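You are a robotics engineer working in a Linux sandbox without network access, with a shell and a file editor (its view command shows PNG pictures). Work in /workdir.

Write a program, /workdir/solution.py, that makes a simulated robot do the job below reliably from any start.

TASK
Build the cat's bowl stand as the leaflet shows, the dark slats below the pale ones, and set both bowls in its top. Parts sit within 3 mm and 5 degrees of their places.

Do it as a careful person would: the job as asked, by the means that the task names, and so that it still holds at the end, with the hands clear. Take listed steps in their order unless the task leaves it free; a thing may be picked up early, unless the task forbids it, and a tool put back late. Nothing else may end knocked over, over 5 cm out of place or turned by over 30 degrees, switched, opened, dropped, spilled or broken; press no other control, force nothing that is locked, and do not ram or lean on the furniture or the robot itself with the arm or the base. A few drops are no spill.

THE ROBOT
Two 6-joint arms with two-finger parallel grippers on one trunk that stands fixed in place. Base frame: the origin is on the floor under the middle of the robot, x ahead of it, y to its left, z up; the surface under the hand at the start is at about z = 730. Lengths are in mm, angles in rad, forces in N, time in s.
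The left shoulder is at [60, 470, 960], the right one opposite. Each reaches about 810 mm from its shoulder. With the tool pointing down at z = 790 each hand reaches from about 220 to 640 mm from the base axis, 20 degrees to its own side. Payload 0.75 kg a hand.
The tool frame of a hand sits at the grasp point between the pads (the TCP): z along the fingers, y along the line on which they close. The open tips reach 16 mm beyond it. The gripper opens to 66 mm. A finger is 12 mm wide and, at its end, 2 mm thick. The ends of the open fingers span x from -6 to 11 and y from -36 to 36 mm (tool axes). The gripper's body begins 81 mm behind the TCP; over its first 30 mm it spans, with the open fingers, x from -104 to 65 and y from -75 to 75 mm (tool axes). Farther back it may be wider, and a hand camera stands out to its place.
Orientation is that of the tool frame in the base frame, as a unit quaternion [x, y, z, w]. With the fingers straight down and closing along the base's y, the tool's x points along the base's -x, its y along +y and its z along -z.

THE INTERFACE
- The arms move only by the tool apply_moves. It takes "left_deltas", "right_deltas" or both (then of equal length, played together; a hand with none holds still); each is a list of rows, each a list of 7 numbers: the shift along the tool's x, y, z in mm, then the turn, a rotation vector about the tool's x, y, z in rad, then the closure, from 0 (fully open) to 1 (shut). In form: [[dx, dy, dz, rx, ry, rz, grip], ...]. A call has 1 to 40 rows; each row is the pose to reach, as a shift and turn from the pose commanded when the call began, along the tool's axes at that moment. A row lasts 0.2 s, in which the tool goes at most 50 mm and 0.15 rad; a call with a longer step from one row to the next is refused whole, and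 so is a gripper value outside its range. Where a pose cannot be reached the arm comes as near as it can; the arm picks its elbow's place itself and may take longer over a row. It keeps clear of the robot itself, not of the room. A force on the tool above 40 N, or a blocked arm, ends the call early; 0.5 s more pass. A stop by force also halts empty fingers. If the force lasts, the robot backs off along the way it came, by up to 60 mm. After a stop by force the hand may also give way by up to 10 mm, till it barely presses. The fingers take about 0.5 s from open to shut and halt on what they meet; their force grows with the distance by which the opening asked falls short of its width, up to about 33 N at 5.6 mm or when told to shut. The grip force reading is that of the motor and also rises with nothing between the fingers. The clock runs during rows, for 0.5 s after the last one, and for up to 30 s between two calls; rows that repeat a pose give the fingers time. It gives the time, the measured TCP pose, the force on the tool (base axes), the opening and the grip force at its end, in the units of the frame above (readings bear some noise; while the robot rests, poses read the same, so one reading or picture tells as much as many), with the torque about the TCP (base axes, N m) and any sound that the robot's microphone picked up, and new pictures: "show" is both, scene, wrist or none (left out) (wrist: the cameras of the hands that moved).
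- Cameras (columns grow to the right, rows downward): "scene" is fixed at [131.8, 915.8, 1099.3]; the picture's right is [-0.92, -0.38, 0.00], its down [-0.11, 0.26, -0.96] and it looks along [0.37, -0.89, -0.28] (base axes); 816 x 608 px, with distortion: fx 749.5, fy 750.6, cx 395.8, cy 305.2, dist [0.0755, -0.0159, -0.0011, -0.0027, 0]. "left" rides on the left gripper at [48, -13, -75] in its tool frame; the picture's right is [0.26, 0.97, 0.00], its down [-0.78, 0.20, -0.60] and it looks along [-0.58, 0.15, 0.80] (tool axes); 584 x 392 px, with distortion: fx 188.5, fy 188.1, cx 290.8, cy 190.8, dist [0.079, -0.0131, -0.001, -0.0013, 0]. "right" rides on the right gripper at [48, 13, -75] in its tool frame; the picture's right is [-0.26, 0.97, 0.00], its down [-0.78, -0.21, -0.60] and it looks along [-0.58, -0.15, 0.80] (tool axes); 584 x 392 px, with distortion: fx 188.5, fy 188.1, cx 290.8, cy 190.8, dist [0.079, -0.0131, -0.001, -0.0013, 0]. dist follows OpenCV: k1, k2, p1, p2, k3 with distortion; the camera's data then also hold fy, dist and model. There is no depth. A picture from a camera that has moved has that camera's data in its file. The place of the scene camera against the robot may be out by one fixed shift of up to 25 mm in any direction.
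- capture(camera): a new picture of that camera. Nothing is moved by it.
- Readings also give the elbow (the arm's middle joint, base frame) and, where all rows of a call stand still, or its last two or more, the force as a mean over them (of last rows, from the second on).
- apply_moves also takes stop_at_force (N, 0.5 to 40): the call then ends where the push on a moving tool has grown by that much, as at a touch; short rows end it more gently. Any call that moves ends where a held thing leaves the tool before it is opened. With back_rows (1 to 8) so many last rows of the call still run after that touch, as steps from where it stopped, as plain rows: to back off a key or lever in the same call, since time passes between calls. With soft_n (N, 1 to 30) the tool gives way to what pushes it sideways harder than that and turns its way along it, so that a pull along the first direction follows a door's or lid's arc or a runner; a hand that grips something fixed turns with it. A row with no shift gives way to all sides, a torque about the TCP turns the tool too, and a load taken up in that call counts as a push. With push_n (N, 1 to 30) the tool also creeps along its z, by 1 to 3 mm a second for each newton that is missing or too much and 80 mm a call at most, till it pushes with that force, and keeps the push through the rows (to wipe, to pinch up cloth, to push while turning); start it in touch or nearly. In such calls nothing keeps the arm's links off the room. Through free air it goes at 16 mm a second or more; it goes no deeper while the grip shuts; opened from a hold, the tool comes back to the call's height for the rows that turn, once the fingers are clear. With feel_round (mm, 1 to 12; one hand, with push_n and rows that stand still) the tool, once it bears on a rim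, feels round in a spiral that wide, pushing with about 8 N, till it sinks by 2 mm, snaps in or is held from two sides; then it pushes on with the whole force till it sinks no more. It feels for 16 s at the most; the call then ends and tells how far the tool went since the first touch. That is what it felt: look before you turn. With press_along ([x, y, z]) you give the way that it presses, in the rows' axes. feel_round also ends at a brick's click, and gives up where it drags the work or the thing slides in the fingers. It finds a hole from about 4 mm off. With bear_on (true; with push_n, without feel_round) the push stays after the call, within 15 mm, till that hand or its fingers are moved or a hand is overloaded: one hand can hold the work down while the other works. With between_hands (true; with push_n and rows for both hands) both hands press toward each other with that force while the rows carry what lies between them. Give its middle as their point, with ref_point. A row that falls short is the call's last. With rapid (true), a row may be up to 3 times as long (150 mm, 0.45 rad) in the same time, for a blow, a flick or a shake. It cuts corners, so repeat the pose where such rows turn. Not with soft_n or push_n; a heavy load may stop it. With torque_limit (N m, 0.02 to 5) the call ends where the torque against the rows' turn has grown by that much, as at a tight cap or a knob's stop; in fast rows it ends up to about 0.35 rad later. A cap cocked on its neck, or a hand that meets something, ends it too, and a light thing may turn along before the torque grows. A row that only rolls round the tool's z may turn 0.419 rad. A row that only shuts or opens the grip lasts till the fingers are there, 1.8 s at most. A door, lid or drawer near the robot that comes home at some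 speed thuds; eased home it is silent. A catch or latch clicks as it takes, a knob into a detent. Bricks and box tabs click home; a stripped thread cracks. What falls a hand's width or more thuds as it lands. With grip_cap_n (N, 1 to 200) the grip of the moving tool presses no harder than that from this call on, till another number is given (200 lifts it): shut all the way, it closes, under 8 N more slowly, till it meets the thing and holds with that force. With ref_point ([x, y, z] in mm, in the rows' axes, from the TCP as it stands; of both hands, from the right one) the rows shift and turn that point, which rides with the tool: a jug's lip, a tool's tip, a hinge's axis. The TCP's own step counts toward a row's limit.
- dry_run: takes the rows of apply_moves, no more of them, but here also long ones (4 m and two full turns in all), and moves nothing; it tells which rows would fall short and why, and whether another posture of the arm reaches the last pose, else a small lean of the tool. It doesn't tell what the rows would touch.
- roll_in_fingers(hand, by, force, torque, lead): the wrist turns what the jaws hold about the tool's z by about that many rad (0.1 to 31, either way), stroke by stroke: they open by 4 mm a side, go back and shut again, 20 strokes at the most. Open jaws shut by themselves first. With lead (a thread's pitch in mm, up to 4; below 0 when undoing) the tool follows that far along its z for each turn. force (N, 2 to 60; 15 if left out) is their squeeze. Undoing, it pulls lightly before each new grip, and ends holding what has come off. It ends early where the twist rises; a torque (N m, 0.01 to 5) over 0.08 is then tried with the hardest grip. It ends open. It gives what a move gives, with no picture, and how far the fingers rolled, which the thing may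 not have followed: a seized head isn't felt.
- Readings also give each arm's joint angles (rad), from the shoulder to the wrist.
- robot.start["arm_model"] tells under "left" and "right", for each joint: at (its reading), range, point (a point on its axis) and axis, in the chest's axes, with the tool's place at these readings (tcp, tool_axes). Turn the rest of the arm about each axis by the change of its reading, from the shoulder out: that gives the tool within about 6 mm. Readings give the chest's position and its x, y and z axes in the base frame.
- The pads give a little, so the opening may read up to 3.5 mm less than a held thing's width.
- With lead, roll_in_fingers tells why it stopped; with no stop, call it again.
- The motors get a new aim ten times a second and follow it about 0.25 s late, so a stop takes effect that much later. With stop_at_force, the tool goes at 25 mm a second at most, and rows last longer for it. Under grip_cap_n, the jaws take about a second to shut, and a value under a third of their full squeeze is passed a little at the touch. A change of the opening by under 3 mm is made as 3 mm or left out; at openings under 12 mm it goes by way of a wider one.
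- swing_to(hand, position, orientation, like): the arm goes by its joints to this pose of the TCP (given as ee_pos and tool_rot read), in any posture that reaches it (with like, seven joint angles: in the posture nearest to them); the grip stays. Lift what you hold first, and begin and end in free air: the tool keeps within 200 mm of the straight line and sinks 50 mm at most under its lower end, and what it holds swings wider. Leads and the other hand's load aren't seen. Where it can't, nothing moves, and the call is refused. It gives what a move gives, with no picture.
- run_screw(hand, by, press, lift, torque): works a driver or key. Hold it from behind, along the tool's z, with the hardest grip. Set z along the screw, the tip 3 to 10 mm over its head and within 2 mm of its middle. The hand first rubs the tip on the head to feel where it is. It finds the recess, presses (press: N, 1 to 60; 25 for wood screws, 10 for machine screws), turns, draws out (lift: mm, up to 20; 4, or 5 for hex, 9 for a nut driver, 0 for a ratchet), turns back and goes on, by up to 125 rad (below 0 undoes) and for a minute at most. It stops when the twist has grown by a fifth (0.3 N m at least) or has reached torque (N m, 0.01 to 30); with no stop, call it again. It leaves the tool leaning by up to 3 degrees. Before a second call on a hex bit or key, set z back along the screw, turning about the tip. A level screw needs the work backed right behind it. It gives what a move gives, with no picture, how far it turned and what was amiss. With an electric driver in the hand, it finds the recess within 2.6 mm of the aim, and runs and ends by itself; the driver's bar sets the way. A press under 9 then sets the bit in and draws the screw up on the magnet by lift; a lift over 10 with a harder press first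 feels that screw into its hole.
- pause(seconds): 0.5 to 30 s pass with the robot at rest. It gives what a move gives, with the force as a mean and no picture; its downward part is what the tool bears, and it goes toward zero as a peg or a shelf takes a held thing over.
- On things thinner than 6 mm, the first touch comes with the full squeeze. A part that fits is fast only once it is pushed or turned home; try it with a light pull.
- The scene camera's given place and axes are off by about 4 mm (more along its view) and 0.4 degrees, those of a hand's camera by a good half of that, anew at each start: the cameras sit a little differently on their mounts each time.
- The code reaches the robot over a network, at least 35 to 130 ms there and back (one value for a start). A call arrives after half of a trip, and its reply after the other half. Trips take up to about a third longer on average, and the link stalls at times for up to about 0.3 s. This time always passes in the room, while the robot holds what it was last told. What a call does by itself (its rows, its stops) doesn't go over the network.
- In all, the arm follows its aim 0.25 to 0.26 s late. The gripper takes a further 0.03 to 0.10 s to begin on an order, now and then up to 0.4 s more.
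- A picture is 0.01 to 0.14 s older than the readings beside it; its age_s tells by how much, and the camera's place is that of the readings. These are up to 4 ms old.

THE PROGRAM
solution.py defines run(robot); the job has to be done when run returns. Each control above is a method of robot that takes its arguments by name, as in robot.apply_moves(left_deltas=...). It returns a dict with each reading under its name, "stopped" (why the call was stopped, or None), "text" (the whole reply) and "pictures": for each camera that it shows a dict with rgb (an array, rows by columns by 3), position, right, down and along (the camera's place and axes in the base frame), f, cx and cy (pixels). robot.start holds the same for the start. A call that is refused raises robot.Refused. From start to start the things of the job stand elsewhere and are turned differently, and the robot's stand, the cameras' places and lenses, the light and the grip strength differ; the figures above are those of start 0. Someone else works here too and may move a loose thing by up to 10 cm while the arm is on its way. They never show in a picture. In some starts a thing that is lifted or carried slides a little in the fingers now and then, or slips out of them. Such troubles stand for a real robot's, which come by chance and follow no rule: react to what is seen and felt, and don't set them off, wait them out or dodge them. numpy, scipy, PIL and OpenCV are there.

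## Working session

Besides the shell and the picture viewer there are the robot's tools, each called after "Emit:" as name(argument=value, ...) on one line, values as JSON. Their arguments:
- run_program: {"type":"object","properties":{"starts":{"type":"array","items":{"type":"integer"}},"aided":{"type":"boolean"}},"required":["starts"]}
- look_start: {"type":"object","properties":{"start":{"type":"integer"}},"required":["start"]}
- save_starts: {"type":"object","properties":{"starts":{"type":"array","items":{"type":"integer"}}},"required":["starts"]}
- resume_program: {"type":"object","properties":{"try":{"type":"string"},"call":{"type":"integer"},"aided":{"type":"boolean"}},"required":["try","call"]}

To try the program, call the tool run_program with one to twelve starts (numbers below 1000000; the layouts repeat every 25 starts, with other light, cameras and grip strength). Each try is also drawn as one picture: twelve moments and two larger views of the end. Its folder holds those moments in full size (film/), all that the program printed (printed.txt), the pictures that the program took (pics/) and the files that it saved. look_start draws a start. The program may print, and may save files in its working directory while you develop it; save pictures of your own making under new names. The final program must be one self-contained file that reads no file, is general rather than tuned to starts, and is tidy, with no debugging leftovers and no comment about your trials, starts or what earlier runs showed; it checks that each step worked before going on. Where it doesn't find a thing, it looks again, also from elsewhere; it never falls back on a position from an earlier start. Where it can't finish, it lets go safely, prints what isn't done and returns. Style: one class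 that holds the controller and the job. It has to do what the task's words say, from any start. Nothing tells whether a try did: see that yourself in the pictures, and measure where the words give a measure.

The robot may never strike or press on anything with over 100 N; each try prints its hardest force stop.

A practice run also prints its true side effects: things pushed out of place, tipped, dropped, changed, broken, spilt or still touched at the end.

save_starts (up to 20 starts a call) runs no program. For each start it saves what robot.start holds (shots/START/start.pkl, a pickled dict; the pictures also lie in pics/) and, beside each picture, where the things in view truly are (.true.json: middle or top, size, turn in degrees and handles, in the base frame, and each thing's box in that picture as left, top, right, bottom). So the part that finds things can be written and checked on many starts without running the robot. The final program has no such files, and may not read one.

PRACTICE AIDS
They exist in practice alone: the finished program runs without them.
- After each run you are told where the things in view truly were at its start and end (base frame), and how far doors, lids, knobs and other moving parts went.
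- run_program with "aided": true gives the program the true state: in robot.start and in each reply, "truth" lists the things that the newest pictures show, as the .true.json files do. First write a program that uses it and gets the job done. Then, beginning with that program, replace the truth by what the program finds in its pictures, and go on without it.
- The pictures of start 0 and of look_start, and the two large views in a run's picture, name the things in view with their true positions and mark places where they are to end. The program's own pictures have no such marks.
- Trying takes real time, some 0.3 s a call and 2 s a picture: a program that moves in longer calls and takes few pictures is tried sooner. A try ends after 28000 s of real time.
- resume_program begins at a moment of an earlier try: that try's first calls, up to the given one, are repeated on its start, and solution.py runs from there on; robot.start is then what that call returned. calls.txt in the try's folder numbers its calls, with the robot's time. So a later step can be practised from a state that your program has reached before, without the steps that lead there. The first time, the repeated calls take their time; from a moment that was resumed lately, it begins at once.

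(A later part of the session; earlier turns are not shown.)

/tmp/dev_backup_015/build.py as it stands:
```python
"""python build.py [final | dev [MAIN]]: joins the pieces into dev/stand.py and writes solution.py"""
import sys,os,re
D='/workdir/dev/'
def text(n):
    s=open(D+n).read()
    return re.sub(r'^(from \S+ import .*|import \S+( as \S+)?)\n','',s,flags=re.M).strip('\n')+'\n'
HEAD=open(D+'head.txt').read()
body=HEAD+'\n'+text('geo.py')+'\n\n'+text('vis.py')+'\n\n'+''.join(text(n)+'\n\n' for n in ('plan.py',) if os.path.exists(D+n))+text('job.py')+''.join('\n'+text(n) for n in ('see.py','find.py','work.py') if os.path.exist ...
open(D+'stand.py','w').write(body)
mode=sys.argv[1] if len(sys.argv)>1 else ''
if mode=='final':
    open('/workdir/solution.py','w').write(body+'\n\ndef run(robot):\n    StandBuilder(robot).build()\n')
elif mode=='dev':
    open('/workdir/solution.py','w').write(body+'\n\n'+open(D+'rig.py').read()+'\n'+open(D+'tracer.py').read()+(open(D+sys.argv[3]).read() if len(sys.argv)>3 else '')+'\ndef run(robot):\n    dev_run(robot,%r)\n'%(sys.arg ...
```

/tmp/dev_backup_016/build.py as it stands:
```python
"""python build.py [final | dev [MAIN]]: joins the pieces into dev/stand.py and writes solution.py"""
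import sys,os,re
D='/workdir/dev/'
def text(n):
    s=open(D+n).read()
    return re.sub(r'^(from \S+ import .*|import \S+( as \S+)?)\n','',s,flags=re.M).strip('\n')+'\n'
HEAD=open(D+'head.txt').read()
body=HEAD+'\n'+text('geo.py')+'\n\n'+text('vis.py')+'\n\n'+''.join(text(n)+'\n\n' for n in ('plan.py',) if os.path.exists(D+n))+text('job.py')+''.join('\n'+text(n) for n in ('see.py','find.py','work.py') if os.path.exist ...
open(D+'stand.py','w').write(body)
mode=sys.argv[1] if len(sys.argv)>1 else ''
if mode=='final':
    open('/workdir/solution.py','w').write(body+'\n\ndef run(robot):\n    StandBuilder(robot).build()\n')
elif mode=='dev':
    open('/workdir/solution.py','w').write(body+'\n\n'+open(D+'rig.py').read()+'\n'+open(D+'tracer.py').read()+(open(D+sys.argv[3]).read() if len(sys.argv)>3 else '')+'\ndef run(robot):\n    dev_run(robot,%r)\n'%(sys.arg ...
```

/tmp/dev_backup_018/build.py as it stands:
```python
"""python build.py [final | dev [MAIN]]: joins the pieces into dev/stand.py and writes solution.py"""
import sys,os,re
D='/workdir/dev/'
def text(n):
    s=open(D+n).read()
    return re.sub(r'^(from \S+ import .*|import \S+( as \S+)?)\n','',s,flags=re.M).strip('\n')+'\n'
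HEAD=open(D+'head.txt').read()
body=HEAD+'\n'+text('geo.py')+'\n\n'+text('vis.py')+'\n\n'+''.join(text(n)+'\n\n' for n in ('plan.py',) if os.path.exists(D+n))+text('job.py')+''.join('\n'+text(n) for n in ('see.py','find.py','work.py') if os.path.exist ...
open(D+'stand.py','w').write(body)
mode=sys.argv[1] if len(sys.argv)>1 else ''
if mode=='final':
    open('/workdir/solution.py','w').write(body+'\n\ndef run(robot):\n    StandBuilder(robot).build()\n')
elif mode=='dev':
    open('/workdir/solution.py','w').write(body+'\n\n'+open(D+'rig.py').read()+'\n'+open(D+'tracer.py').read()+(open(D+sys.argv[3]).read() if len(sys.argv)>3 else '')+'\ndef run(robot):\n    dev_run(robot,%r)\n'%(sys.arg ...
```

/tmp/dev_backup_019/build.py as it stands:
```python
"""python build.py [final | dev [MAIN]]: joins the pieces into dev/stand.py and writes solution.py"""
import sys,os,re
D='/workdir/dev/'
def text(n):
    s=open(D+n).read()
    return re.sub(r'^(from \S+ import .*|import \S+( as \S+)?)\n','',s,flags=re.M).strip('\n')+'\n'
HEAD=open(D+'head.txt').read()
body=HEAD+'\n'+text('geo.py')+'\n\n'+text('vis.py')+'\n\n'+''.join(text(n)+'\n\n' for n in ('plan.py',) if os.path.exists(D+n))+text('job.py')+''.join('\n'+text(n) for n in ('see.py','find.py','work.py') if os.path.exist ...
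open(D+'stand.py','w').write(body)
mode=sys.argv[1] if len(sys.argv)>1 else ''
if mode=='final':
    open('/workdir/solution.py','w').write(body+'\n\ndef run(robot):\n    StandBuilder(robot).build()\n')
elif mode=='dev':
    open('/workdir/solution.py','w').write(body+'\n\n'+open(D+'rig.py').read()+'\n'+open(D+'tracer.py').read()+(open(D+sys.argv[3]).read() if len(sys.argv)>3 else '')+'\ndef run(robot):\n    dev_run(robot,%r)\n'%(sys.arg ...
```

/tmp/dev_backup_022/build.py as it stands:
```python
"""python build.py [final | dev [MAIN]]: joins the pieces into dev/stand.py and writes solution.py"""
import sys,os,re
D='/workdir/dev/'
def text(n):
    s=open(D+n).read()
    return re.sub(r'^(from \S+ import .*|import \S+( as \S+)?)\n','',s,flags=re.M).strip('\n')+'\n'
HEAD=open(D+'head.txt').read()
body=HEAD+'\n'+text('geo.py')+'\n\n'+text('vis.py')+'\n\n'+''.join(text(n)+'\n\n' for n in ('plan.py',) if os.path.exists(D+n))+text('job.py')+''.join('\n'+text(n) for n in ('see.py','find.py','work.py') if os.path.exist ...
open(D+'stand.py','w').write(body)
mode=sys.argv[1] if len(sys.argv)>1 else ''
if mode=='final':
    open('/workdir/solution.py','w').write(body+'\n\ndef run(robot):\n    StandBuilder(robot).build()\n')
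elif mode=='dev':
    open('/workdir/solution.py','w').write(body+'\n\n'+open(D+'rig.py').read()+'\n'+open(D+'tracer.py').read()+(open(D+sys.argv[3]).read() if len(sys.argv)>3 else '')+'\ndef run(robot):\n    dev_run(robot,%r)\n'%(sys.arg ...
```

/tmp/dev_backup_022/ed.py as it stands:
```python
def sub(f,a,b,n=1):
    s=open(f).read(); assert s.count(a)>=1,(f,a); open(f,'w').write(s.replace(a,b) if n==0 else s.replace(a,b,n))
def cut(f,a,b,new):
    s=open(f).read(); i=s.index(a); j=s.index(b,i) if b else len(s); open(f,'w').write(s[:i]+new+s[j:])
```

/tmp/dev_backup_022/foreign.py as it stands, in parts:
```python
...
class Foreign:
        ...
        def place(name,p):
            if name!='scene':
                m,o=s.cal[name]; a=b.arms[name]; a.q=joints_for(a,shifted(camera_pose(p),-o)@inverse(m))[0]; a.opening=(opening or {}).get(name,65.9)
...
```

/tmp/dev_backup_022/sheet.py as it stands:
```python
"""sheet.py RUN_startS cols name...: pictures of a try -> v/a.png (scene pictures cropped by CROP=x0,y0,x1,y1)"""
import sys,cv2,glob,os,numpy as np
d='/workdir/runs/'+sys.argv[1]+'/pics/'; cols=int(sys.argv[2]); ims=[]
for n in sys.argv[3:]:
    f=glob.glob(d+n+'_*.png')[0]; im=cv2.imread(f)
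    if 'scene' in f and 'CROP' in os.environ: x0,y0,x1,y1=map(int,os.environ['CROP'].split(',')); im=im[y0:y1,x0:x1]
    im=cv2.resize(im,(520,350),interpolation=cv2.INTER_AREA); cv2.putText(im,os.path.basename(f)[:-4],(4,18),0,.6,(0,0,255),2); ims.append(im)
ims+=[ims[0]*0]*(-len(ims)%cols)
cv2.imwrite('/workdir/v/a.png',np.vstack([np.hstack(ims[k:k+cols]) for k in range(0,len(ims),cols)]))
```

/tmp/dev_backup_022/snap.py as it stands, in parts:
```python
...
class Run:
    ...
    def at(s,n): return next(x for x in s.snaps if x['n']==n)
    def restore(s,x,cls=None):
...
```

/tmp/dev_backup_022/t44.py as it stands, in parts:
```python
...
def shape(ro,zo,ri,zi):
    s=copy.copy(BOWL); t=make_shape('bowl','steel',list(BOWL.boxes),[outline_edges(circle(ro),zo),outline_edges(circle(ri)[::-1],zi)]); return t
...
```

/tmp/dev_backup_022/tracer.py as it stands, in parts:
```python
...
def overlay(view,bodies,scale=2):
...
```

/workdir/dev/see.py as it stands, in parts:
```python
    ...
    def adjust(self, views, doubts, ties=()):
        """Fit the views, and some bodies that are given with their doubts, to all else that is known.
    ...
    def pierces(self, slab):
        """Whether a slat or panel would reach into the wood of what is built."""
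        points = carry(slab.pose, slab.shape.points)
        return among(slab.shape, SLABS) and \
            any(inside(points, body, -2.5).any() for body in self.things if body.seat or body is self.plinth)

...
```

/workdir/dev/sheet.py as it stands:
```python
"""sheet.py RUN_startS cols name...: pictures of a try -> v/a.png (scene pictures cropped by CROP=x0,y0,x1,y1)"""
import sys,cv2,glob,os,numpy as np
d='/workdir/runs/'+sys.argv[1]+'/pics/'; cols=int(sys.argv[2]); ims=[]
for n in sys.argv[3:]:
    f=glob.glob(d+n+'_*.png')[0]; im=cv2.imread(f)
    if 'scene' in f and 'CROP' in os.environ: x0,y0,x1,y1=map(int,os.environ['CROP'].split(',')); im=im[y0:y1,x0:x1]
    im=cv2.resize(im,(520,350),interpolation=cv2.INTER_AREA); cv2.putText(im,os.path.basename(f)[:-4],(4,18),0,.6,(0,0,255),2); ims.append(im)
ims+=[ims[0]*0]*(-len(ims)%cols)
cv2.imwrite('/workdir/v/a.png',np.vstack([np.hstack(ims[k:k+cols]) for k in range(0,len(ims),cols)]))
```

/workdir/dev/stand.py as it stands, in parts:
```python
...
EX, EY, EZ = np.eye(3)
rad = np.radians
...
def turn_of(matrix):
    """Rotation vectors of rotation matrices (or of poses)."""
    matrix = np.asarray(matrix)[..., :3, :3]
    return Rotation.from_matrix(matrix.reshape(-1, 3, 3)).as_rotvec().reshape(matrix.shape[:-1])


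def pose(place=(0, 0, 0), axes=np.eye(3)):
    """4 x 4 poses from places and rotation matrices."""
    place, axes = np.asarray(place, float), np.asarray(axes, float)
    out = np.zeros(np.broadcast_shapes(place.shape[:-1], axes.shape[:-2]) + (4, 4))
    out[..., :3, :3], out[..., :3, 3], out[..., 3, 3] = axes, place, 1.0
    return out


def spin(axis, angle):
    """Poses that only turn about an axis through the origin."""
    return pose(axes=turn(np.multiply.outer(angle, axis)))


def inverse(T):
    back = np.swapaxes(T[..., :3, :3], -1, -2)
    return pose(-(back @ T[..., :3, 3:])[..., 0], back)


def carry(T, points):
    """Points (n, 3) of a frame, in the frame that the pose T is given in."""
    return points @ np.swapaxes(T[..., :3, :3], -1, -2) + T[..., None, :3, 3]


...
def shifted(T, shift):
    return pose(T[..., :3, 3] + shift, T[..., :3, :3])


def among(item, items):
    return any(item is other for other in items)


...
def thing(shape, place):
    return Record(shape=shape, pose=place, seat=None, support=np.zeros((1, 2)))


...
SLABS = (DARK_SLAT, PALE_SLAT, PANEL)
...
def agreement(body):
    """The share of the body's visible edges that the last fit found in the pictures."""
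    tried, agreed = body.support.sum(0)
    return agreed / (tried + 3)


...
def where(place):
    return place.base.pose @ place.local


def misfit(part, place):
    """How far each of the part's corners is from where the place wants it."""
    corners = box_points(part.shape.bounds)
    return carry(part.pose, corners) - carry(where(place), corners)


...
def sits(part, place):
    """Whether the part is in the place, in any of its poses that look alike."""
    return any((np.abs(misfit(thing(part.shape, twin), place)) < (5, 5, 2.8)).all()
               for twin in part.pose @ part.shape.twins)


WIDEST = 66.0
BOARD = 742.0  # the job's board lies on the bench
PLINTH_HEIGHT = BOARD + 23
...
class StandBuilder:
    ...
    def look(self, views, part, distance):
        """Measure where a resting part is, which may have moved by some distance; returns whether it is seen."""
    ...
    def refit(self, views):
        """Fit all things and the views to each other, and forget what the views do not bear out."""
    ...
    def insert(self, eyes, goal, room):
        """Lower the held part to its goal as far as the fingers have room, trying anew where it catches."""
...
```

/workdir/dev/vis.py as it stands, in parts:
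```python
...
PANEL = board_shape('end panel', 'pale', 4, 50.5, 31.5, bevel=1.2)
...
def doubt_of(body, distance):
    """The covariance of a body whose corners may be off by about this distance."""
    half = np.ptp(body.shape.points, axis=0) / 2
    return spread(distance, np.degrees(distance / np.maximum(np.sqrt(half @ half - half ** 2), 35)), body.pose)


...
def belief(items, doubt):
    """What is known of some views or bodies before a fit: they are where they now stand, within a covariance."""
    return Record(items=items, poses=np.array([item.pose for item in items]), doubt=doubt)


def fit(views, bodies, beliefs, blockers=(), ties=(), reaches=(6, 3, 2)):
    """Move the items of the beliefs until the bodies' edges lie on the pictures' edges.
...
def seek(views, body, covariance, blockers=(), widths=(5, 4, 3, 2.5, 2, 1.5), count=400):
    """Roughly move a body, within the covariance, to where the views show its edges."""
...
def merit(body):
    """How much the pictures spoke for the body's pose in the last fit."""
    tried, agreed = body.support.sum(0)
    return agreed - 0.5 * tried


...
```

```bash
cd /workdir/dev; cat see.py
```

```text
    # ------------------------------------------------------------ seeing

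    def picture(self, name):
        picture = self.robot.capture(camera=name)['pictures'][name]
        arm = self.arms.get(name)
        if arm is None:
            view = make_view(picture, self.scene_pose)
        else:
            view = make_view(picture, self.true_tool(arm), self.true_mount(arm))
            view.q = arm.q
            mask_fingers(view, arm.opening)
            arm.lens = arm.lens or view
        view.arm, view.rgb = arm, view.rgb * self.balance[name]
        view.robot = [link for other in self.arms.values() if other is not arm for link in self.links(other)]
        return view

    def viewpoints(self, arm, target, distance, headings, leans):
        """Tool poses from which the hand's camera sees the target clear of the fingers."""
        tools = tool_at((0, 0, 0), np.reshape(headings, (-1, 1)), np.reshape(leans, (1, -1))).reshape(-1, 4, 4)
        spot = arm.mount[:3, 3] + distance * unit([-0.2, 0.05 * arm.side, 1])
        return shifted(tools, target - tools[:, :3, :3] @ spot)

    def find_plinth(self, view):
        """The places where a single view may show the plinth, best first."""
        found, bench = [], ((280, 780), (-300, 420))
        for heights in PLINTH_HEIGHT + np.array([[-15], [0], [15]]):
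            for place in sweep([view], PLINTH, heights, bench, attitudes(range(-90, 90, 3)), 2, 4, 3):
                body = thing(PLINTH, place)
                known = belief([body], spread(8, (0.3, 0.3, 2)))
                seek([view], body, known.doubt)
                fit([view], [body], [known])
                face = np.vstack([circle(radius, at, 12) for at in BOWL_HOLES for radius in (20, 40, 62)])
                grey = sample(view.rgb, pixels(view, carry(body.pose, np.insert(face, 2, 10, 1)))).mean(1)
                found.append((agreement(body) - np.mean(grey < 0.7 * np.percentile(grey, 80)), body.pose))
        return [pose([*place[:2, 3], PLINTH_HEIGHT - 10]) @ spin(EZ, turn_of(place)[2])
                for _, place in sorted(found, key=lambda item: -item[0])]

    def set_ground(self, floor):
        """The bare relief: the board, the robot's own trunk, and the leaflets that lean behind the plinth."""
        x, y = np.ogrid[:RELIEF_SIZE[0], :RELIEF_SIZE[1]]
        behind, aside = (row[0] * (x + RELIEF_CORNER[0]) + row[1] * (y + RELIEF_CORNER[1]) + row[3]
                         for row in inverse(self.site)[:2])
        behind -= np.select([np.abs(aside) < 215, np.abs(aside) < 440], [106, 270], 180)
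        self.ground = np.maximum(BOARD + 1.4 * behind, floor).astype(np.float32)
        self.ground[:120 - RELIEF_CORNER[0]] = 1300

    def scan(self, arm):
        """Pictures of this arm's side of the board, one by one; each round takes them from other places."""
        self.park(self.other(arm))
        twist, shift = 35 * np.sin(2.1 * self.rounds), 45 * np.sin(self.rounds * np.array([1.3, 2.7]))
        for x, y, heading, distance in SCAN:
            target = carry(self.site, np.array([[x + shift[0], arm.side * (y + shift[1]), 0]]))[0]
            tools = self.viewpoints(arm, target, distance, rad(arm.side * (heading + twist)), rad(np.arange(10, 50, 5)))
            tools = tools[self.reachable(arm, tools)]
            tools = tools[headroom(self.heights(arm, 12), tools, self.bulk(arm)) > 15]
            if len(tools):
                with suppress(Trouble):
                    self.travel(arm, tools[0])
                    yield self.picture(arm.name)
        self.park(arm)

    @staticmethod
    def gauge_camera(arm, views):
        """Find the camera's place on the hand from the fingertips, which alone are dark in all its views."""
        view, tips = Record(**vars(views[0])), thing(fingertip_shape(arm.opening), pose())
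        view.rgb, view.free = np.max([other.rgb for other in views], 0), np.ones_like(view.free)
        view.pose, view.robot = pose(), []
        fit([view], [tips], [belief([tips], spread(2.5, 0.01))], reaches=(8, 5, 3, 2))
        if agreement(tips) > 0.5:
            arm.mount = inverse(tips.pose) @ view.mount

    def locate(self, view):
        """Find from the plinth where a hand's view was taken, and learn from it; returns whether that worked."""
        known = self.expect([view])
        aim(view, [self.plinth], known.doubt)
        fit([view], [self.plinth], [known], reaches=(4, 2))
        tried, agreed = self.plinth.support[0]
        if agreed > 0.45 * tried + 12:
            self.learn(known)
            return True
        view.pose = known.poses[0]
        return False

    def even_colours(self, name, views):
        """Take a camera's colour cast out, by the plinth's pale wood."""
        gain = PALE_WOOD / np.maximum(face_colour(views, self.plinth), 100)
        self.balance[name] = (gain / gain[1]).astype(np.float32)
        for view in views:
            view.rgb = view.rgb * self.balance[name]

    def calibrate(self, site):
        """Scan round the plinth that may be at this site, learning the arms' errors; returns the views if it is."""
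        self.site = self.plinth.pose = site
        self.things, views = [self.plinth], []
        self.set_ground(BOARD + 110)
        for arm in self.arms.values():
            arm.errors, arm.doubt = np.zeros(len(ARM_ERRORS)), np.diag(ARM_ERRORS ** 2)
            own = list(self.scan(arm))
            self.gauge_camera(arm, own)
            if sum(self.locate(view) for view in own) < 3:
                return None
            self.even_colours(arm.name, own)
            views += own
        return views

    def pictures(self, arms, scene=True):
        return [self.picture(name) for name in [arm.name for arm in arms] + ['scene'] * scene]

    def adjust(self, views, doubts, ties=()):
        """Fit the views, and some bodies that are given with their doubts, to all else that is known.

        Returns what came out for the hands.
        """
        subjects = [body for body, _ in doubts]
        held = [arm.held for arm in self.arms.values()]
        rest = [body for body in self.things if not among(body, subjects + held)]
        hands = [[view for view in views if view.arm is arm] for arm in self.arms.values()]
        hands = [self.expect(own) for own in hands if own]
        beliefs = [belief([view], spread(0.4, 0.03)) for view in views if not view.arm]
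        beliefs += [belief([body], doubt) for body, doubt in doubts]
        if among(self.plinth, rest):
            frame = [self.plinth] + [body for body in rest if body.seat]
            for body in frame[1:]:
                body.pose = where(body.seat)
            slope = np.vstack([leverage(body.pose[:3, 3] - self.plinth.pose[:3, 3]) for body in frame])
            play = block_diag(spread(0.01, 0.001),
                              *[spread(1.2 if body.shape is BOWL else 0.3, 0.4) for body in frame[1:]])
            beliefs.append(belief(frame, slope @ spread((0.3, 0.3, 0.1), (0.03, 0.03, 0.08)) @ slope.T + play))
        others = [belief([body], doubt_of(body, 0.3 if body is self.rack else 1.5))
                  for body in rest if body is not self.plinth and not body.seat]
        fit(views, subjects + rest, hands + beliefs + others, ties=ties, reaches=(5, 3, 2))
        for known in others:
            known.items[0].pose = known.poses[0]
        return hands

    def absent(self, body, needed):
        """Whether the last fit saw a body's place well, but not the body; a seated one may only be covered."""
        return body.support[:, 0].sum() > 80 and agreement(body) < needed and \
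            not (body.seat and (self.missing() or not self.vacant(body, [body.seat])))

    def conclude(self, hands, part):
        """Learn from a fit about a part, and forget the other things that it showed to be gone."""
        gone = [body for body in self.things if body is not part and self.absent(body, 0.3)]
        for body in gone:
            self.forget(body)
        if among(self.plinth, gone):
            raise Trouble('the plinth has been moved')
        for known in hands:
            self.learn(known)

    def pierces(self, slab):
        """Whether a slat or panel would reach into the wood of what is built."""
        points = carry(slab.pose, slab.shape.points)
        return among(slab.shape, SLABS) and \
            any(inside(points, body, -2.5).any() for body in self.things if body.seat or body is self.plinth)

    def second_guess(self, views, part, doubt, elsewhere=()):
        """Search more widely for a part, and move it if it fits clearly better there; returns whether it did."""
        others = [body for body in self.things if body is not part]
        best, place = merit(part) + 3 + 0.04 * part.support[:, 0].sum(), None
        for k, start in enumerate([part.pose, *elsewhere]):
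            guess = thing(part.shape, start)
            seek(views, guess, doubt, others)
            fit(views, [guess], [belief([guess], doubt)], others, reaches=(3, 2))
            step = gap(guess.pose, start)
            score = merit(guess) - 0.5 * step @ np.linalg.solve(doubt, step) - 3 * (k > 0)
            if score > best and agreement(guess) > 0.5 and not self.pierces(guess):
                best, place = score, guess.pose
        if place is not None:
            part.pose = place
        return place is not None

    def seats_near(self, part):
        """The poses that a part may have in the empty seats near it; a slab may hang there with one end on a leg."""
        poses = []
        for seat in self.seats:
            if seat.shape is part.shape and not seat.part and np.linalg.norm(gap(where(seat), part.pose)[:2]) < 35:
                poses.append(where(seat))
                if among(part.shape, SLABS):
                    tips = spin(EX, np.array([-1, 1]) * np.arctan(seat.entry / (2 * part.shape.bounds[1, 1])))
                    poses += list(shifted(where(seat) @ tips, 0.6 * seat.entry * EZ))
        return poses

    def look(self, views, part, distance):
        """Measure where a resting part is, which may have moved by some distance; returns whether it is seen."""
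        hands = self.adjust(views, [(part, doubt_of(part, 1.2))])
        lengthwise = spread((0, 0.2 * part.shape.bounds[1, 1], 0), 0, part.pose)
        if self.second_guess(views, part, doubt_of(part, distance) + lengthwise, self.seats_near(part)):
            hands = self.adjust(views, [(part, doubt_of(part, 1.2))])
        self.conclude(hands, part)
        return agreement(part) > 0.55

    def watch(self, views):
        """Measure where the part in the first view's hand is, in the fingers and against all else."""
        arm, part = views[0].arm, views[0].arm.held
        if arm.opening < 3:
            raise Trouble(f'the {part.shape.name} has slipped out')
        flat = not among(part.shape, (TOP, BOWL))
        play = spread((1, 0.5, 1), (0.8, 1.2, 0.6)) if flat else spread(1, 2)
        slide = spread((4, 0.5, 4), (0.8, 5, 0.8)) if flat else spread((3, 2, 3), (8, 5, 4))
        for last in (False, True):
            in_hand = squared(arm.in_hand) if flat else arm.in_hand
            lever = leverage(in_hand[:3, 3] - PINCH)
            part.pose = self.true_tool(arm) @ in_hand
            hands = self.adjust(views, [(part, spread(50, 50))], [(views[0], part, in_hand, lever @ play @ lever.T)])
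            tool = views[0].pose
            lever = np.kron(np.eye(2), tool[:3, :3]) @ lever
            slid = not last and self.second_guess(views, part, lever @ slide @ lever.T, slips(tool, in_hand))
            arm.in_hand = inverse(tool) @ part.pose
            if not slid:
                break
        self.conclude(hands, part)
        if agreement(part) < 0.3 or part.shape is TOP and abs(arm.in_hand[:3, 2] @ arm.grasp[2, :3]) < np.cos(rad(10)):
            raise Trouble(f'the {part.shape.name} is not held well')

    def examine(self, part):
        """Look at a resting part with each hand in turn; returns the views."""
        views = []
        for arm in self.arms.values():
            self.park(self.other(arm))
            end = carry(part.pose, np.outer([-0.6, 0.6], part.shape.bounds[1] * EY))
            for distance in (170, 260):
                if self.point_camera(arm, part, end[np.argmax(arm.side * end[:, 1])], distance):
                    views.append(self.picture(arm.name))
        return views + [self.picture('scene')]

    def point_camera(self, arm, body, target, distance):
        """Go where the hand's camera sees much of the body round the target; returns whether there is such a place."""
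        tools = self.viewpoints(arm, target, distance, rad(np.arange(0, 360, 20)), rad([0, 15, 30, 45]))
        tools = tools[self.reachable(arm, tools)]
        tools = tools[headroom(self.heights(arm, 30), tools, self.bulk(arm)) > 20]
        view, scores = Record(**vars(arm.lens)), []
        view.robot = self.links(self.other(arm))
        for view.pose in tools:
            points = carry(body.pose, edge_points(view, body, self.things).points)
            scores.append(np.sum(np.exp(-np.linalg.norm(points - target, axis=1) / 80)))
        if scores:
            self.travel(arm, tools[np.argmax(scores)])
        return bool(scores)
```

```bash
cd /workdir/dev; cat t64.py; echo ----; cat t65.py; echo ----; cat foreign.py
```

```text
from foreign import *
r=Run('025_start129'); F=Foreign(r,'024_start129')
for k in range(2):
    b,views,part=r.restore(r.at(443)); b.tp=None; g=b.goal
    V=F.views(b,[477,478]); b.look(V,part,5)
    V=F.views(b,[480,482,485,486]); print(b.look(V,part,12), [round(float(agreement(t)),2) for t in b.things if t.seat])
m=b.choose(b.steps[3]); print(m.arm.name,m.cost,m.goal.name,tl(part.pose@m.twin@m.grasp))
cv2.imwrite('/workdir/v/b.png',np.hstack([overlay(v,[part],1)[:300,100:500] for v in V[:3]]))
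----
from foreign import *
r=Run('025_start127'); F=Foreign(r,'024_start127'); rng=np.random.default_rng(1)
for k in range(4):
    b,views,part=r.restore(r.at(239)); b.tp=None
    if k:
        for a in b.arms.values(): a.errors=a.errors+rng.multivariate_normal(np.zeros(15),a.doubt)
    V=F.views(b,[241,242,243]); b.look(V,part,5)
    V=F.views(b,[246,248,252,253]); b.look(V,part,12); print(np.abs(misfit(part,b.goal)).max(0).round(1),sits(part,b.goal))
----
"""views from the pics of an unlogged try, with the state of a logged try of the same start"""
from snap import *
import json,cv2
class Foreign:
    def __init__(s,run,name):
        s.run,s.d=run,'/workdir/runs/'+name+'/pics/'; s.cal={}; s.last={}; s.n=0
        for h in ('left','right'):
            P=[(StandBuilder.reading(run.R.L[i-1][2] if h+'_ee_pos' in run.R.L[i-1][2] else next(x[2] for x in run.R.L[i::-1] if h+'_ee_pos' in x[2]),h),camera_pose(r['pictures'][h])) for i,(n,k,r) in enumerate(run.R.L) if n=='capture' and k['camera']==h]
            A=np.vstack([np.hstack([t[:3,:3],np.eye(3)]) for t,c in P]); x=np.linalg.lstsq(A,np.concatenate([c[:3,3]-t[:3,3] for t,c in P]),rcond=None)[0]
            s.cal[h]=(pose(x[:3],Rotation.from_matrix([t[:3,:3].T@c[:3,:3] for t,c in P]).mean().as_matrix()),x[3:])
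    def load(s,n):
        f=glob.glob(s.d+'%03d_*.json'%n)[0]; p=json.load(open(f)); p['rgb']=cv2.imread(f[:-4]+'png')[...,::-1]; return f[len(s.d)+4:-5],p
    def capture(s,camera): return {'pictures':{camera:s.p}}
    def views(s,b,ns,opening=None):
        b.robot=s; out=[]; L=[s.load(n) for n in ns]
        def place(name,p):
            if name!='scene':
                m,o=s.cal[name]; a=b.arms[name]; a.q=joints_for(a,shifted(camera_pose(p),-o)@inverse(m))[0]; a.opening=(opening or {}).get(name,65.9)
        for name,p in L[::-1]: place(name,p)
        for n,(name,p) in zip(ns,L):
            place(name,p); s.p=p; s.n=n; out.append(b.picture(name))
        return out
```

```bash
cd /workdir/dev; export OMP_NUM_THREADS=1 OPENBLAS_NUM_THREADS=1; python build.py; timeout 500 python t65.py; cat ../runs/024_start127/printed.txt; cat snap.py | head -80
```

```text
#243   look lrs 0.74 n=[71 28 43] [-0.5 0.1 0.9|0.2 1.6 -0.2] goal [-1.1 0.1 0.9|0.2 1.6 -0.2]
#253   look llrs 0.76 n=[115 111 119  43] [-0.1 -0.0 -1.1|-0.1 2.9 0.4] goal [-1.4 0.1 -0.2|0.0 4.6 0.3]
[3.4 0.1 0.6] True
#243   look lrs 0.74 n=[71 28 43] [-0.6 0.1 0.9|0.2 1.7 -0.2] goal [-1.1 0.1 0.9|0.2 1.7 -0.2]
#253   look llrs 0.78 n=[117 112 119  43] [0.8 -0.2 -1.1|-0.2 -0.9 0.0] goal [-0.4 -0.1 -0.1|0.0 0.8 -0.1]
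[1.  0.1 0.2] True
#243   look lrs 0.74 n=[71 28 43] [-0.5 0.2 0.9|0.2 1.7 -0.2] goal [-1.0 0.2 0.9|0.2 1.7 -0.1]
#253   look llrs 0.76 n=[116 111 119  43] [-0.0 -0.0 -1.1|-0.2 2.7 0.4] goal [-1.4 0.1 -0.2|0.0 4.4 0.3]
[3.2 0.1 0.5] True
#243   look lrs 0.74 n=[71 28 43] [-0.6 0.1 1.0|0.2 1.6 -0.2] goal [-1.1 0.1 1.0|0.2 1.6 -0.1]
#253   look llrs 0.76 n=[116 111 119  43] [-0.0 -0.0 -1.1|-0.2 2.8 0.4] goal [-1.5 0.0 -0.2|0.0 4.4 0.3]
[3.3 0.  0.5] True
Trying anew, as the far dark slat does not sit right
Trying anew, as no dark slat is found within reach
Trying anew, as no dark slat is found within reach
Trying anew, as no dark slat is found within reach
Trying anew, as no dark slat is found within reach
Trying anew, as no dark slat is found within reach
Trying anew, as no dark slat is found within reach
The stand is built and both bowls are in it.
from t9 import *
import glob
exec(open('/workdir/dev/tracer.py').read())
SH={s.name:s for s,_ in KIT}
class Run:
    def __init__(s,name):
        s.d=glob.glob('/workdir/runs/'+name)[0]; s.R=Replay(s.d); s.snaps=[]
        with open(s.d+'/snaps.pkl','rb') as f:
            while True:
                try: s.snaps.append(pickle.load(f))
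                except EOFError: break
    def at(s,n): return next(x for x in s.snaps if x['n']==n)
    def restore(s,x,cls=None):
        b=(cls or Dev)(s.R); b.snap=lambda *a:None; b.save=False; b.out='/tmp'
        for n,p,seat in x['things']:
            o={'plinth':b.plinth,'rack':b.rack}.get(n) or thing(SH[n],p); o.pose=p; b.things.append(o)
            if seat: o.seat=next(t for t in b.seats if t.name==seat); o.seat.part=o
        b.site,b.scene_pose,b.balance=x['site'],x['scene_pose'],x['balance']; b.set_ground(BOARD)
        for n,a in x['arms'].items():
            vars(b.arms[n]).update(copy.deepcopy(a)); b.arms[n].held=None if a['held'] is None else b.things[a['held']]
        for o in b.things: o.support=np.zeros((1,2))
        for a in b.arms.values():
            if hasattr(a,'given_mount'): a.mount=nudge(a.given_mount,a.errors[9:]); a.errors=np.r_[a.errors[:9],np.zeros(6)]; a.doubt[9:]=0; a.doubt[:,9:]=0; a.doubt[9:,9:]=np.diag(ARM_ERRORS[9:]**2)/4
        views=[]
        for n,name,arms in x['views']:
            for k,(q,o) in arms.items(): b.arms[k].q,b.arms[k].opening=q,o
            s.R.n=n-1; views.append(b.picture(name))
        if x['goal']: g=x['goal']; b.goal=Record(name=g[0],base=b.plinth if g[1]=='plinth' else b.rack,local=g[2],entry=g[3])
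        return b,views,b.things[x['part'] or 0]
```

```bash
cd /workdir/dev; export OMP_NUM_THREADS=1 OPENBLAS_NUM_THREADS=1; python sheet.py 024_start127 3 241 242 243 246 248 252; grep -n "def doubt_of" -A14 vis.py; grep -n "def resting_doubt" -A10 vis.py; grep -n "def spread" -A10 vis.py geo.py
```

```text
149:def doubt_of(body, distance):
150-    """The covariance of a body whose corners may be off by about this distance."""
151-    half = np.ptp(body.shape.points, axis=0) / 2
152-    return spread(distance, np.degrees(distance / np.maximum(np.sqrt(half @ half - half ** 2), 35)), body.pose)
153-
154-
155-def inside(points, body, margin=0.0):
156-    """Which points lie in the body, widened by the margin."""
157-    inner = carry(inverse(body.pose), points)[:, None]
158-    return ((inner > body.shape.boxes[:, 0] - margin) & (inner < body.shape.boxes[:, 1] + margin)).all(2).any(1)
159-
160-
161-def overlap(first, second):
162-    """Whether two bodies would fill the same space."""
163-    return any(inside(carry(a.pose, a.shape.points * 0.7 + a.shape.bounds.mean(0) * 0.3), b).mean() > 0.1
142:def resting_doubt(body):
143-    """How far a body that was found may be off, given that it rests on something."""
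144-    if body.shape is LEG or body.pose[2, 2] ** 2 < 0.98:
145-        return spread(3, 5)
146-    return spread(*RESTS[body.shape.name][1:], body.pose)
147-
148-
149-def doubt_of(body, distance):
150-    """The covariance of a body whose corners may be off by about this distance."""
151-    half = np.ptp(body.shape.points, axis=0) / 2
152-    return spread(distance, np.degrees(distance / np.maximum(np.sqrt(half @ half - half ** 2), 35)), body.pose)
vis.py:322:def spread(shift, angle, place=np.eye(4)):
vis.py-323-    """Covariance of a pose known to about shift (mm) and angle (degrees) along the axes of place."""
vis.py-324-    axes = np.kron(np.eye(2), place[:3, :3])
vis.py-325-    return axes @ np.diag(np.concatenate([np.broadcast_to(shift, 3), rad(np.broadcast_to(angle, 3))]) ** 2) @ axes.T
vis.py-326-
vis.py-327-
vis.py-328-def leverage(lever):
vis.py-329-    """The step of a pose that hangs by the lever from a point, for each step of that point."""
vis.py-330-    slope = np.eye(6)
vis.py-331-    slope[:3, 3:] = -skew(lever)
vis.py-332-    return slope
```

View /workdir/v/a.png

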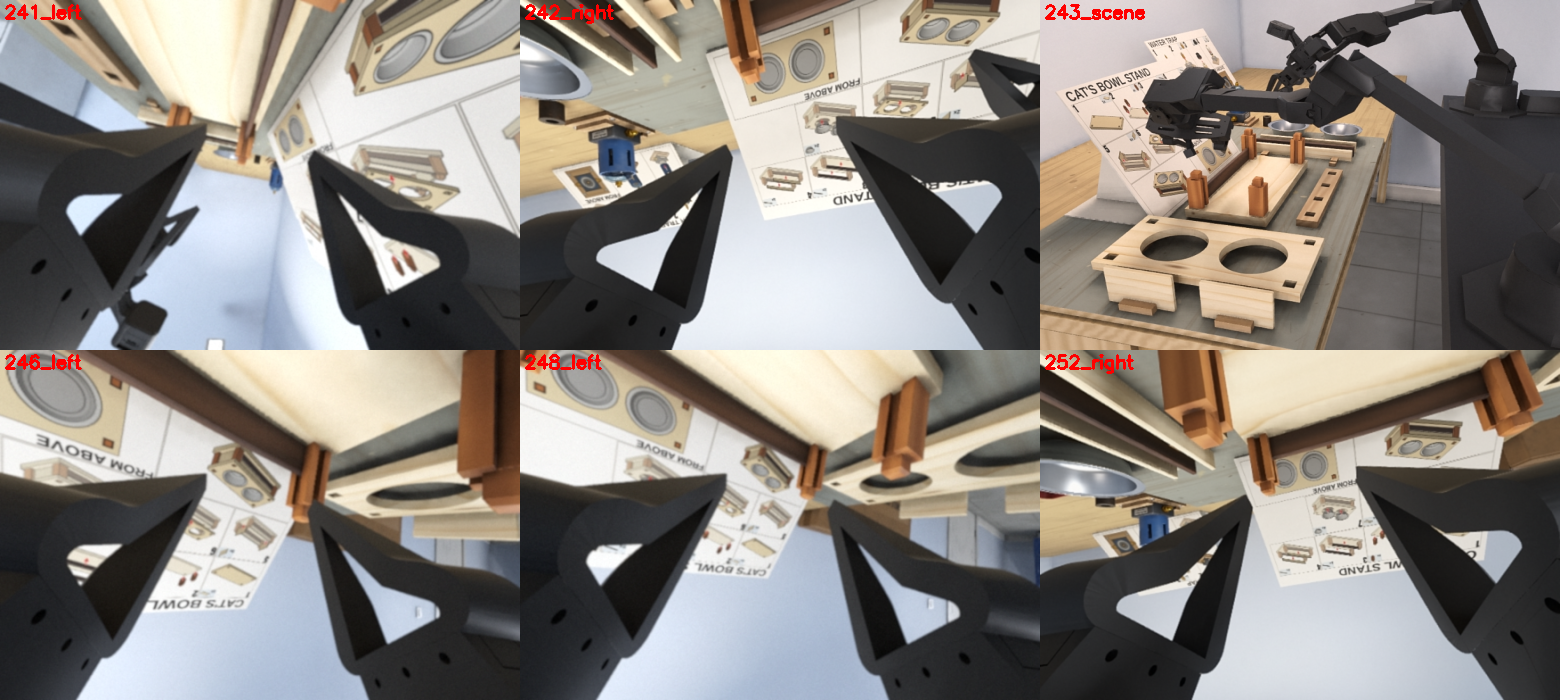

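```bash
cd /workdir/dev; export OMP_NUM_THREADS=1 OPENBLAS_NUM_THREADS=1; cat > /tmp/e1.py <<'EOF'
import sys; sys.path.insert(0,'/workdir/dev')
from ed import *
sub('plan.py','''    """Whether the part is in the place, in any of its poses that look alike."""
    return any((np.abs(misfit(thing(part.shape, twin), place)) < (5, 5, 2.8)).all()
               for twin in part.pose @ part.shape.twins)''','''    """Whether the part is in the place, in any of its poses that look alike.

    A slab that is so low and so near its grooves can be nowhere but in them.
    """
    aside = 9 if place.entry and among(part.shape, SLABS) else 5
    return any((np.abs(misfit(thing(part.shape, twin), place)) < (aside, aside, 2.8)).all()
               for twin in part.pose @ part.shape.twins)''')
EOF
python /tmp/e1.py; grep -n "SLABS" *.py | grep -v stand.py; python build.py
cat > t66.py <<'EOF'
from foreign import *
r=Run('025_start127'); F=Foreign(r,'024_start127')
b,views,part=r.restore(r.at(239)); b.tp=None
V=F.views(b,[241,242,243]); b.look(V,part,5)
V=F.views(b,[246,248,252,253]); b.look(V,part,12)
print(np.abs(misfit(part,b.goal)).max(0).round(1),sits(part,b.goal))
V=F.views(b,[287,289,291,293,296,298,300,302,304,306,308,312,314,316,318,320,322,324,327,329,331])
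for k in range(3):
    b.refit(V); print(among(part,b.things),agreement(part),np.abs(misfit(part,b.goal)).max(0).round(1),sits(part,b.goal))
EOF
timeout 550 python t66.py
```

```text
plan.py:125:    aside = 9 if place.entry and among(part.shape, SLABS) else 5
see.py:154:        return among(slab.shape, SLABS) and \
see.py:179:                if among(part.shape, SLABS):
vis.py:119:SLABS = (DARK_SLAT, PALE_SLAT, PANEL)
work.py:75:        if not np.isfinite(best.cost) and among(shape, SLABS):
#243   look lrs 0.74 n=[71 28 43] [-0.5 0.1 0.9|0.2 1.6 -0.2] goal [-1.1 0.1 0.9|0.2 1.6 -0.2]
#253   look llrs 0.76 n=[115 111 119  43] [-0.1 -0.0 -1.1|-0.1 2.9 0.4] goal [-1.4 0.1 -0.2|0.0 4.6 0.3]
[3.4 0.1 0.6] True
#331 FORGET dark slat [ 509. -220.  756.] 0.12
True 0.6239128832170368 [2.9 0.3 1.7] True
True 0.6685593081957463 [1.7 0.5 2.2] True
True 0.6223441101617634 [2.4 0.1 1.9] True
```

```bash
cd /workdir/dev; export OMP_NUM_THREADS=1 OPENBLAS_NUM_THREADS=1; cat > /tmp/e2.py <<'EOF'
import sys; sys.path.insert(0,'/workdir/dev')
from ed import *
sub('plan.py','''    aside = 9 if place.entry and among(part.shape, SLABS) else 5
    return any((np.abs(misfit(thing(part.shape, twin), place)) < (aside, aside, 2.8)).all()
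               for twin in part.pose @ part.shape.twins)''','''    limits = (9, 9, 4) if place.entry and among(part.shape, SLABS) else (5, 5, 2.8)
    return any((np.abs(misfit(thing(part.shape, twin), place)) < limits).all() for twin in part.pose @ part.shape.twins)''')
sub('plan.py','''A slab that is so low and so near its grooves can be nowhere but in them.''','''A slab is measured less well, but so near its grooves it can be nowhere but at their bottom.''')
EOF
python /tmp/e2.py; python build.py; timeout 500 python t64.py; python sheet.py 024_start129 3 477 478 480 482 485 486; cat ../runs/024_start129/printed.txt
```

```text
#478   look ls 0.44 n=[57  6] [-0.1 0.3 -0.0|1.1 -0.2 1.8] goal [-0.0 0.5 -0.1|1.1 -0.2 1.6] ?leg[635 213] 0.36/87 ?leg[515 213] 0.36/111 ?pale slat[515  73] 0.22/50
#486   look llrs 0.08 n=[76 42 27  6] [0.6 0.9 0.2|-0.1 0.8 -1.4] goal [1.3 1.6 -0.0|1.0 0.6 0.1] ?leg[635 213] 0.37/196
False [0.86, 0.89, 0.37, 0.4, 0.76, 0.7, 0.84, 0.55, 0.89]
#478   look ls 0.44 n=[57  6] [-0.1 0.3 -0.0|1.1 -0.2 1.8] goal [-0.0 0.5 -0.1|1.1 -0.2 1.6] ?leg[635 213] 0.36/87 ?leg[515 213] 0.36/111 ?pale slat[515  73] 0.22/50
#486   look llrs 0.08 n=[76 42 27  6] [0.6 0.9 0.2|-0.1 0.8 -1.4] goal [1.3 1.6 -0.0|1.0 0.6 0.1] ?leg[635 213] 0.37/196
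False [0.86, 0.89, 0.37, 0.4, 0.76, 0.7, 0.84, 0.55, 0.89]
left 0.37251283928849876 left end panel h0/l0
Trying anew, as the end panel is not where it was
Trying anew, as no end panel is found within reach
Trying anew, as no end panel is found within reach
Trying anew, as no end panel is found within reach
Trying anew, as no end panel is found within reach
Trying anew, as no end panel is found within reach
Trying anew, as no leg is found within reach
Trying anew, as no leg is found within reach
Trying anew, as no leg is found within reach
Stopped because no leg is found within reach
Not done: far left leg, left end panel, top, right bowl, left bowl
```

View /workdir/v/a.png

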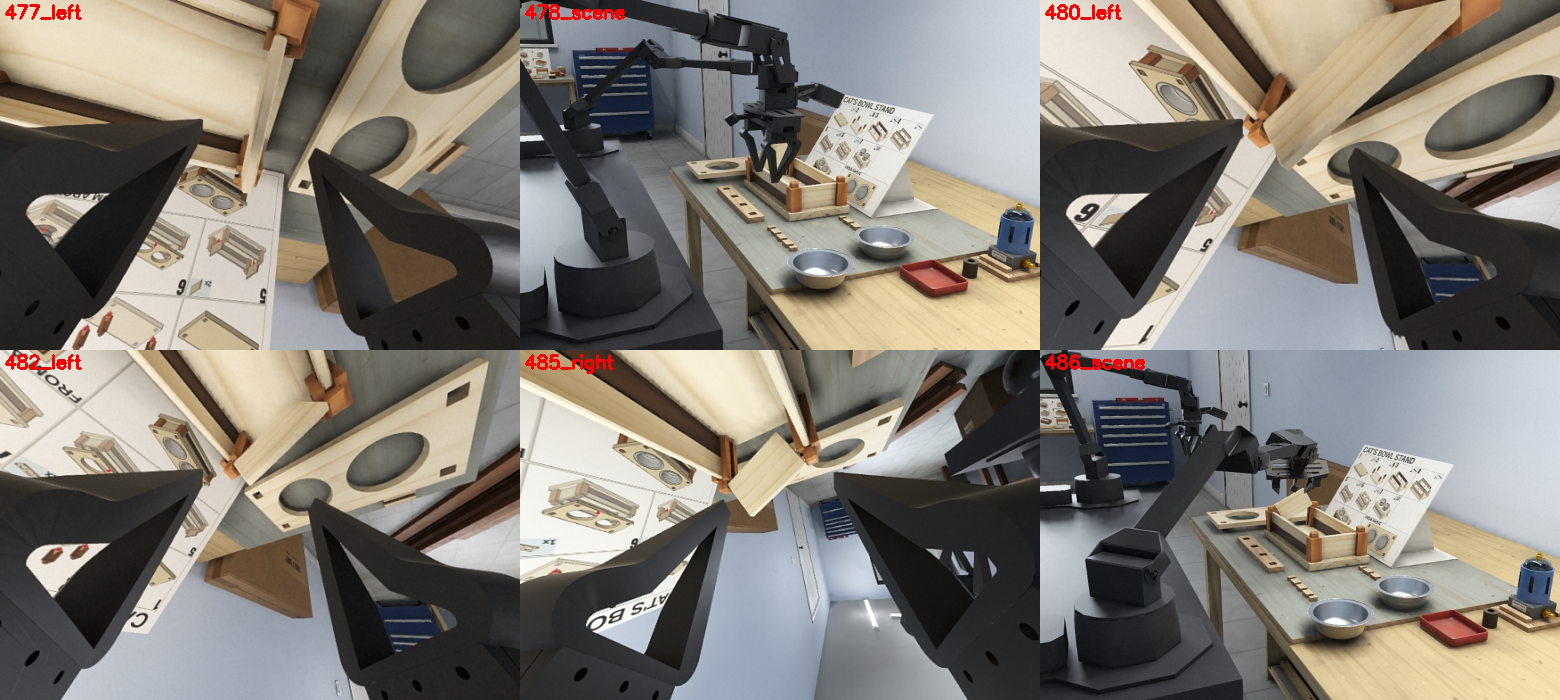

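```bash
cd /workdir/dev; export OMP_NUM_THREADS=1 OPENBLAS_NUM_THREADS=1; cat > t67.py <<'EOF'
from foreign import *
r=Run('025_start129'); F=Foreign(r,'024_start129')
b,views,part=r.restore(r.at(443)); b.tp=None; g=b.goal
V=F.views(b,[477,478]); b.look(V,part,5)
V=F.views(b,[480,482,485,486]); b.adjust(V,[(part,doubt_of(part,1.2))])
others=[t for t in b.things if t is not part]
print(PANEL.bounds)
best=None
for sgn in (-1,1):
  for ang in (25,35):
    for dy in (0,12,24):
      for dz in (38,48):
        st=shifted(where(g)@pose([0,sgn*dy,0])@spin(EX,rad(sgn*ang)),dz*EZ)
        gu=thing(PANEL,st); d=doubt_of(gu,12)
        seek(V,gu,d,others); fit(V,[gu],[belief([gu],d)],others,reaches=(3,2))
        rel=inverse(where(g))@gu.pose
        print(sgn,ang,dy,dz,round(merit(gu)),round(agreement(gu),2),b.pierces(gu),rel[:3,3].round(1),np.degrees(turn_of(rel)).round(1))
        if best is None or merit(gu)>merit(best): best=gu
cv2.imwrite('/workdir/v/b.png',np.hstack([overlay(v,[best],1)[:300,100:500] for v in V[:3]]))
EOF
timeout 550 python t67.py
```

```text
#478   look ls 0.44 n=[57  6] [-0.1 0.3 -0.0|1.1 -0.2 1.8] goal [-0.0 0.5 -0.1|1.1 -0.2 1.6] ?leg[635 213] 0.36/87 ?leg[515 213] 0.36/111 ?pale slat[515  73] 0.22/50
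[[ -4.  -50.5 -31.5]
 [  4.   50.5  31.5]]
-1 25 0 38 53 0.68 True [-4.5 -0.5 45.7] [-26.7   0.8   0.7]
-1 25 0 48 62 0.71 True [-4.5 -0.  45.4] [-27.4   0.8   0.3]
-1 25 12 38 62 0.71 True [-4.5 -0.  45.4] [-27.4   0.8   0.3]
-1 25 12 48 62 0.71 True [-4.4 -0.  45.4] [-27.4   0.8   0.3]
-1 25 24 38 62 0.71 True [-4.4  0.  45.3] [-27.4   0.8   0.3]
-1 25 24 48 52 0.69 True [-4.4 -0.1 45.3] [-27.3   0.7   0.3]
-1 35 0 38 61 0.71 True [-4.4 -0.  45.3] [-27.4   0.8   0.3]
-1 35 0 48 63 0.71 True [-4.4  0.  45.3] [-27.4   0.8   0.3]
-1 35 12 38 62 0.71 True [-4.4 -0.  45.3] [-27.4   0.8   0.3]
-1 35 12 48 61 0.71 True [-4.4 -0.  45.4] [-27.4   0.8   0.3]
-1 35 24 38 61 0.71 True [-4.4 -0.1 45.4] [-27.3   0.8   0.4]
-1 35 24 48 -25 0.36 False [ 37.3 -16.9  45.8] [-36.6 -34.9  -7.3]
1 25 0 38 -2 0.49 False [-9.   0.1 44.7] [-25.   12.9  -0.4]
1 25 0 48 -5 0.47 False [-11.7  -1.3  43.6] [-17.5  22.7   3.6]
1 25 12 38 -8 0.46 False [-10.6   0.2  44.3] [-23.4  15.9  -1. ]
1 25 12 48 -6 0.47 False [-13.7   1.9  47.2] [-21.5  20.    1.4]
1 25 24 38 -62 0.22 True [ 9.2 31.  42. ] [ -1.6 -33.9  26.3]
1 25 24 48 -27 0.37 False [23.6 56.2 64.8] [  2.3 -30.9   0. ]
1 35 0 38 -16 0.37 False [56.2 -3.3 16.4] [ 47.5 -33.3  16.3]
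1 35 0 48 -17 0.36 False [ 40.4 -31.8  38.5] [ 44.6 -33.5  17.2]
1 35 12 38 -33 0.31 False [46.9  6.3 20. ] [ 44.8 -26.9  17.5]
1 35 12 48 -43 0.32 False [32.  24.5 45. ] [ 39.5 -32.2  10.5]
1 35 24 38 -9 0.45 False [32.4 42.1 47.3] [ 54.8 -34.1  17.9]
1 35 24 48 -12 0.43 False [23.9 53.7 58.4] [ 44.8 -34.8  13.4]
```

```bash
cd /workdir/dev; export OMP_NUM_THREADS=1 OPENBLAS_NUM_THREADS=1; cat > /tmp/e3.py <<'EOF'
import sys; sys.path.insert(0,'/workdir/dev')
from ed import *
sub('see.py','''        """Whether a slat or panel would reach into the wood of what is built."""
        points = carry(slab.pose, slab.shape.points)''','''        """Whether the middle plane of a slat or panel would reach into the wood of what is built."""
        points = carry(slab.pose, slab.shape.points * (0, 1, 1))''')
sub('see.py','0.6 * seat.entry * EZ','0.65 * seat.entry * EZ')
EOF
python /tmp/e3.py; python build.py; timeout 500 python t64.py; grep -l "106" t5*.py t6*.py
```

```text
#478   GUESS merit was -2.6 [0.9 3.3 0.8|-6.0 -2.1 -0.9]
#478   look ls 0.59 n=[57  5] [0.7 3.5 0.5|-4.8 -2.0 0.9] goal [1.0 3.8 0.4|-4.9 -2.0 0.6] ?leg[635 213] 0.35/82 ?leg[515 213] 0.40/111 ?pale slat[515  73] 0.22/51
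#486   look llrs 0.07 n=[89 46 35  5] [1.2 0.8 -0.1|0.8 0.7 -1.2] goal [2.7 4.7 0.2|-4.1 -1.2 -0.7] ?leg[635 213] 0.38/189
False [0.87, 0.89, 0.38, 0.42, 0.77, 0.69, 0.84, 0.55, 0.9]
#478   GUESS merit was -2.6 [0.9 3.3 0.8|-6.0 -2.1 -0.9]
#478   look ls 0.59 n=[57  5] [0.7 3.5 0.5|-4.8 -2.0 0.9] goal [1.0 3.8 0.4|-4.9 -2.0 0.6] ?leg[635 213] 0.35/82 ?leg[515 213] 0.40/111 ?pale slat[515  73] 0.22/51
#486   look llrs 0.07 n=[89 46 35  5] [1.2 0.8 -0.1|0.8 0.7 -1.2] goal [2.7 4.7 0.2|-4.1 -1.2 -0.7] ?leg[635 213] 0.38/189
False [0.87, 0.89, 0.38, 0.42, 0.77, 0.69, 0.84, 0.55, 0.9]
left 0.3721576470134297 left end panel h0/l1
t57.py
t58.py
t59.py
```

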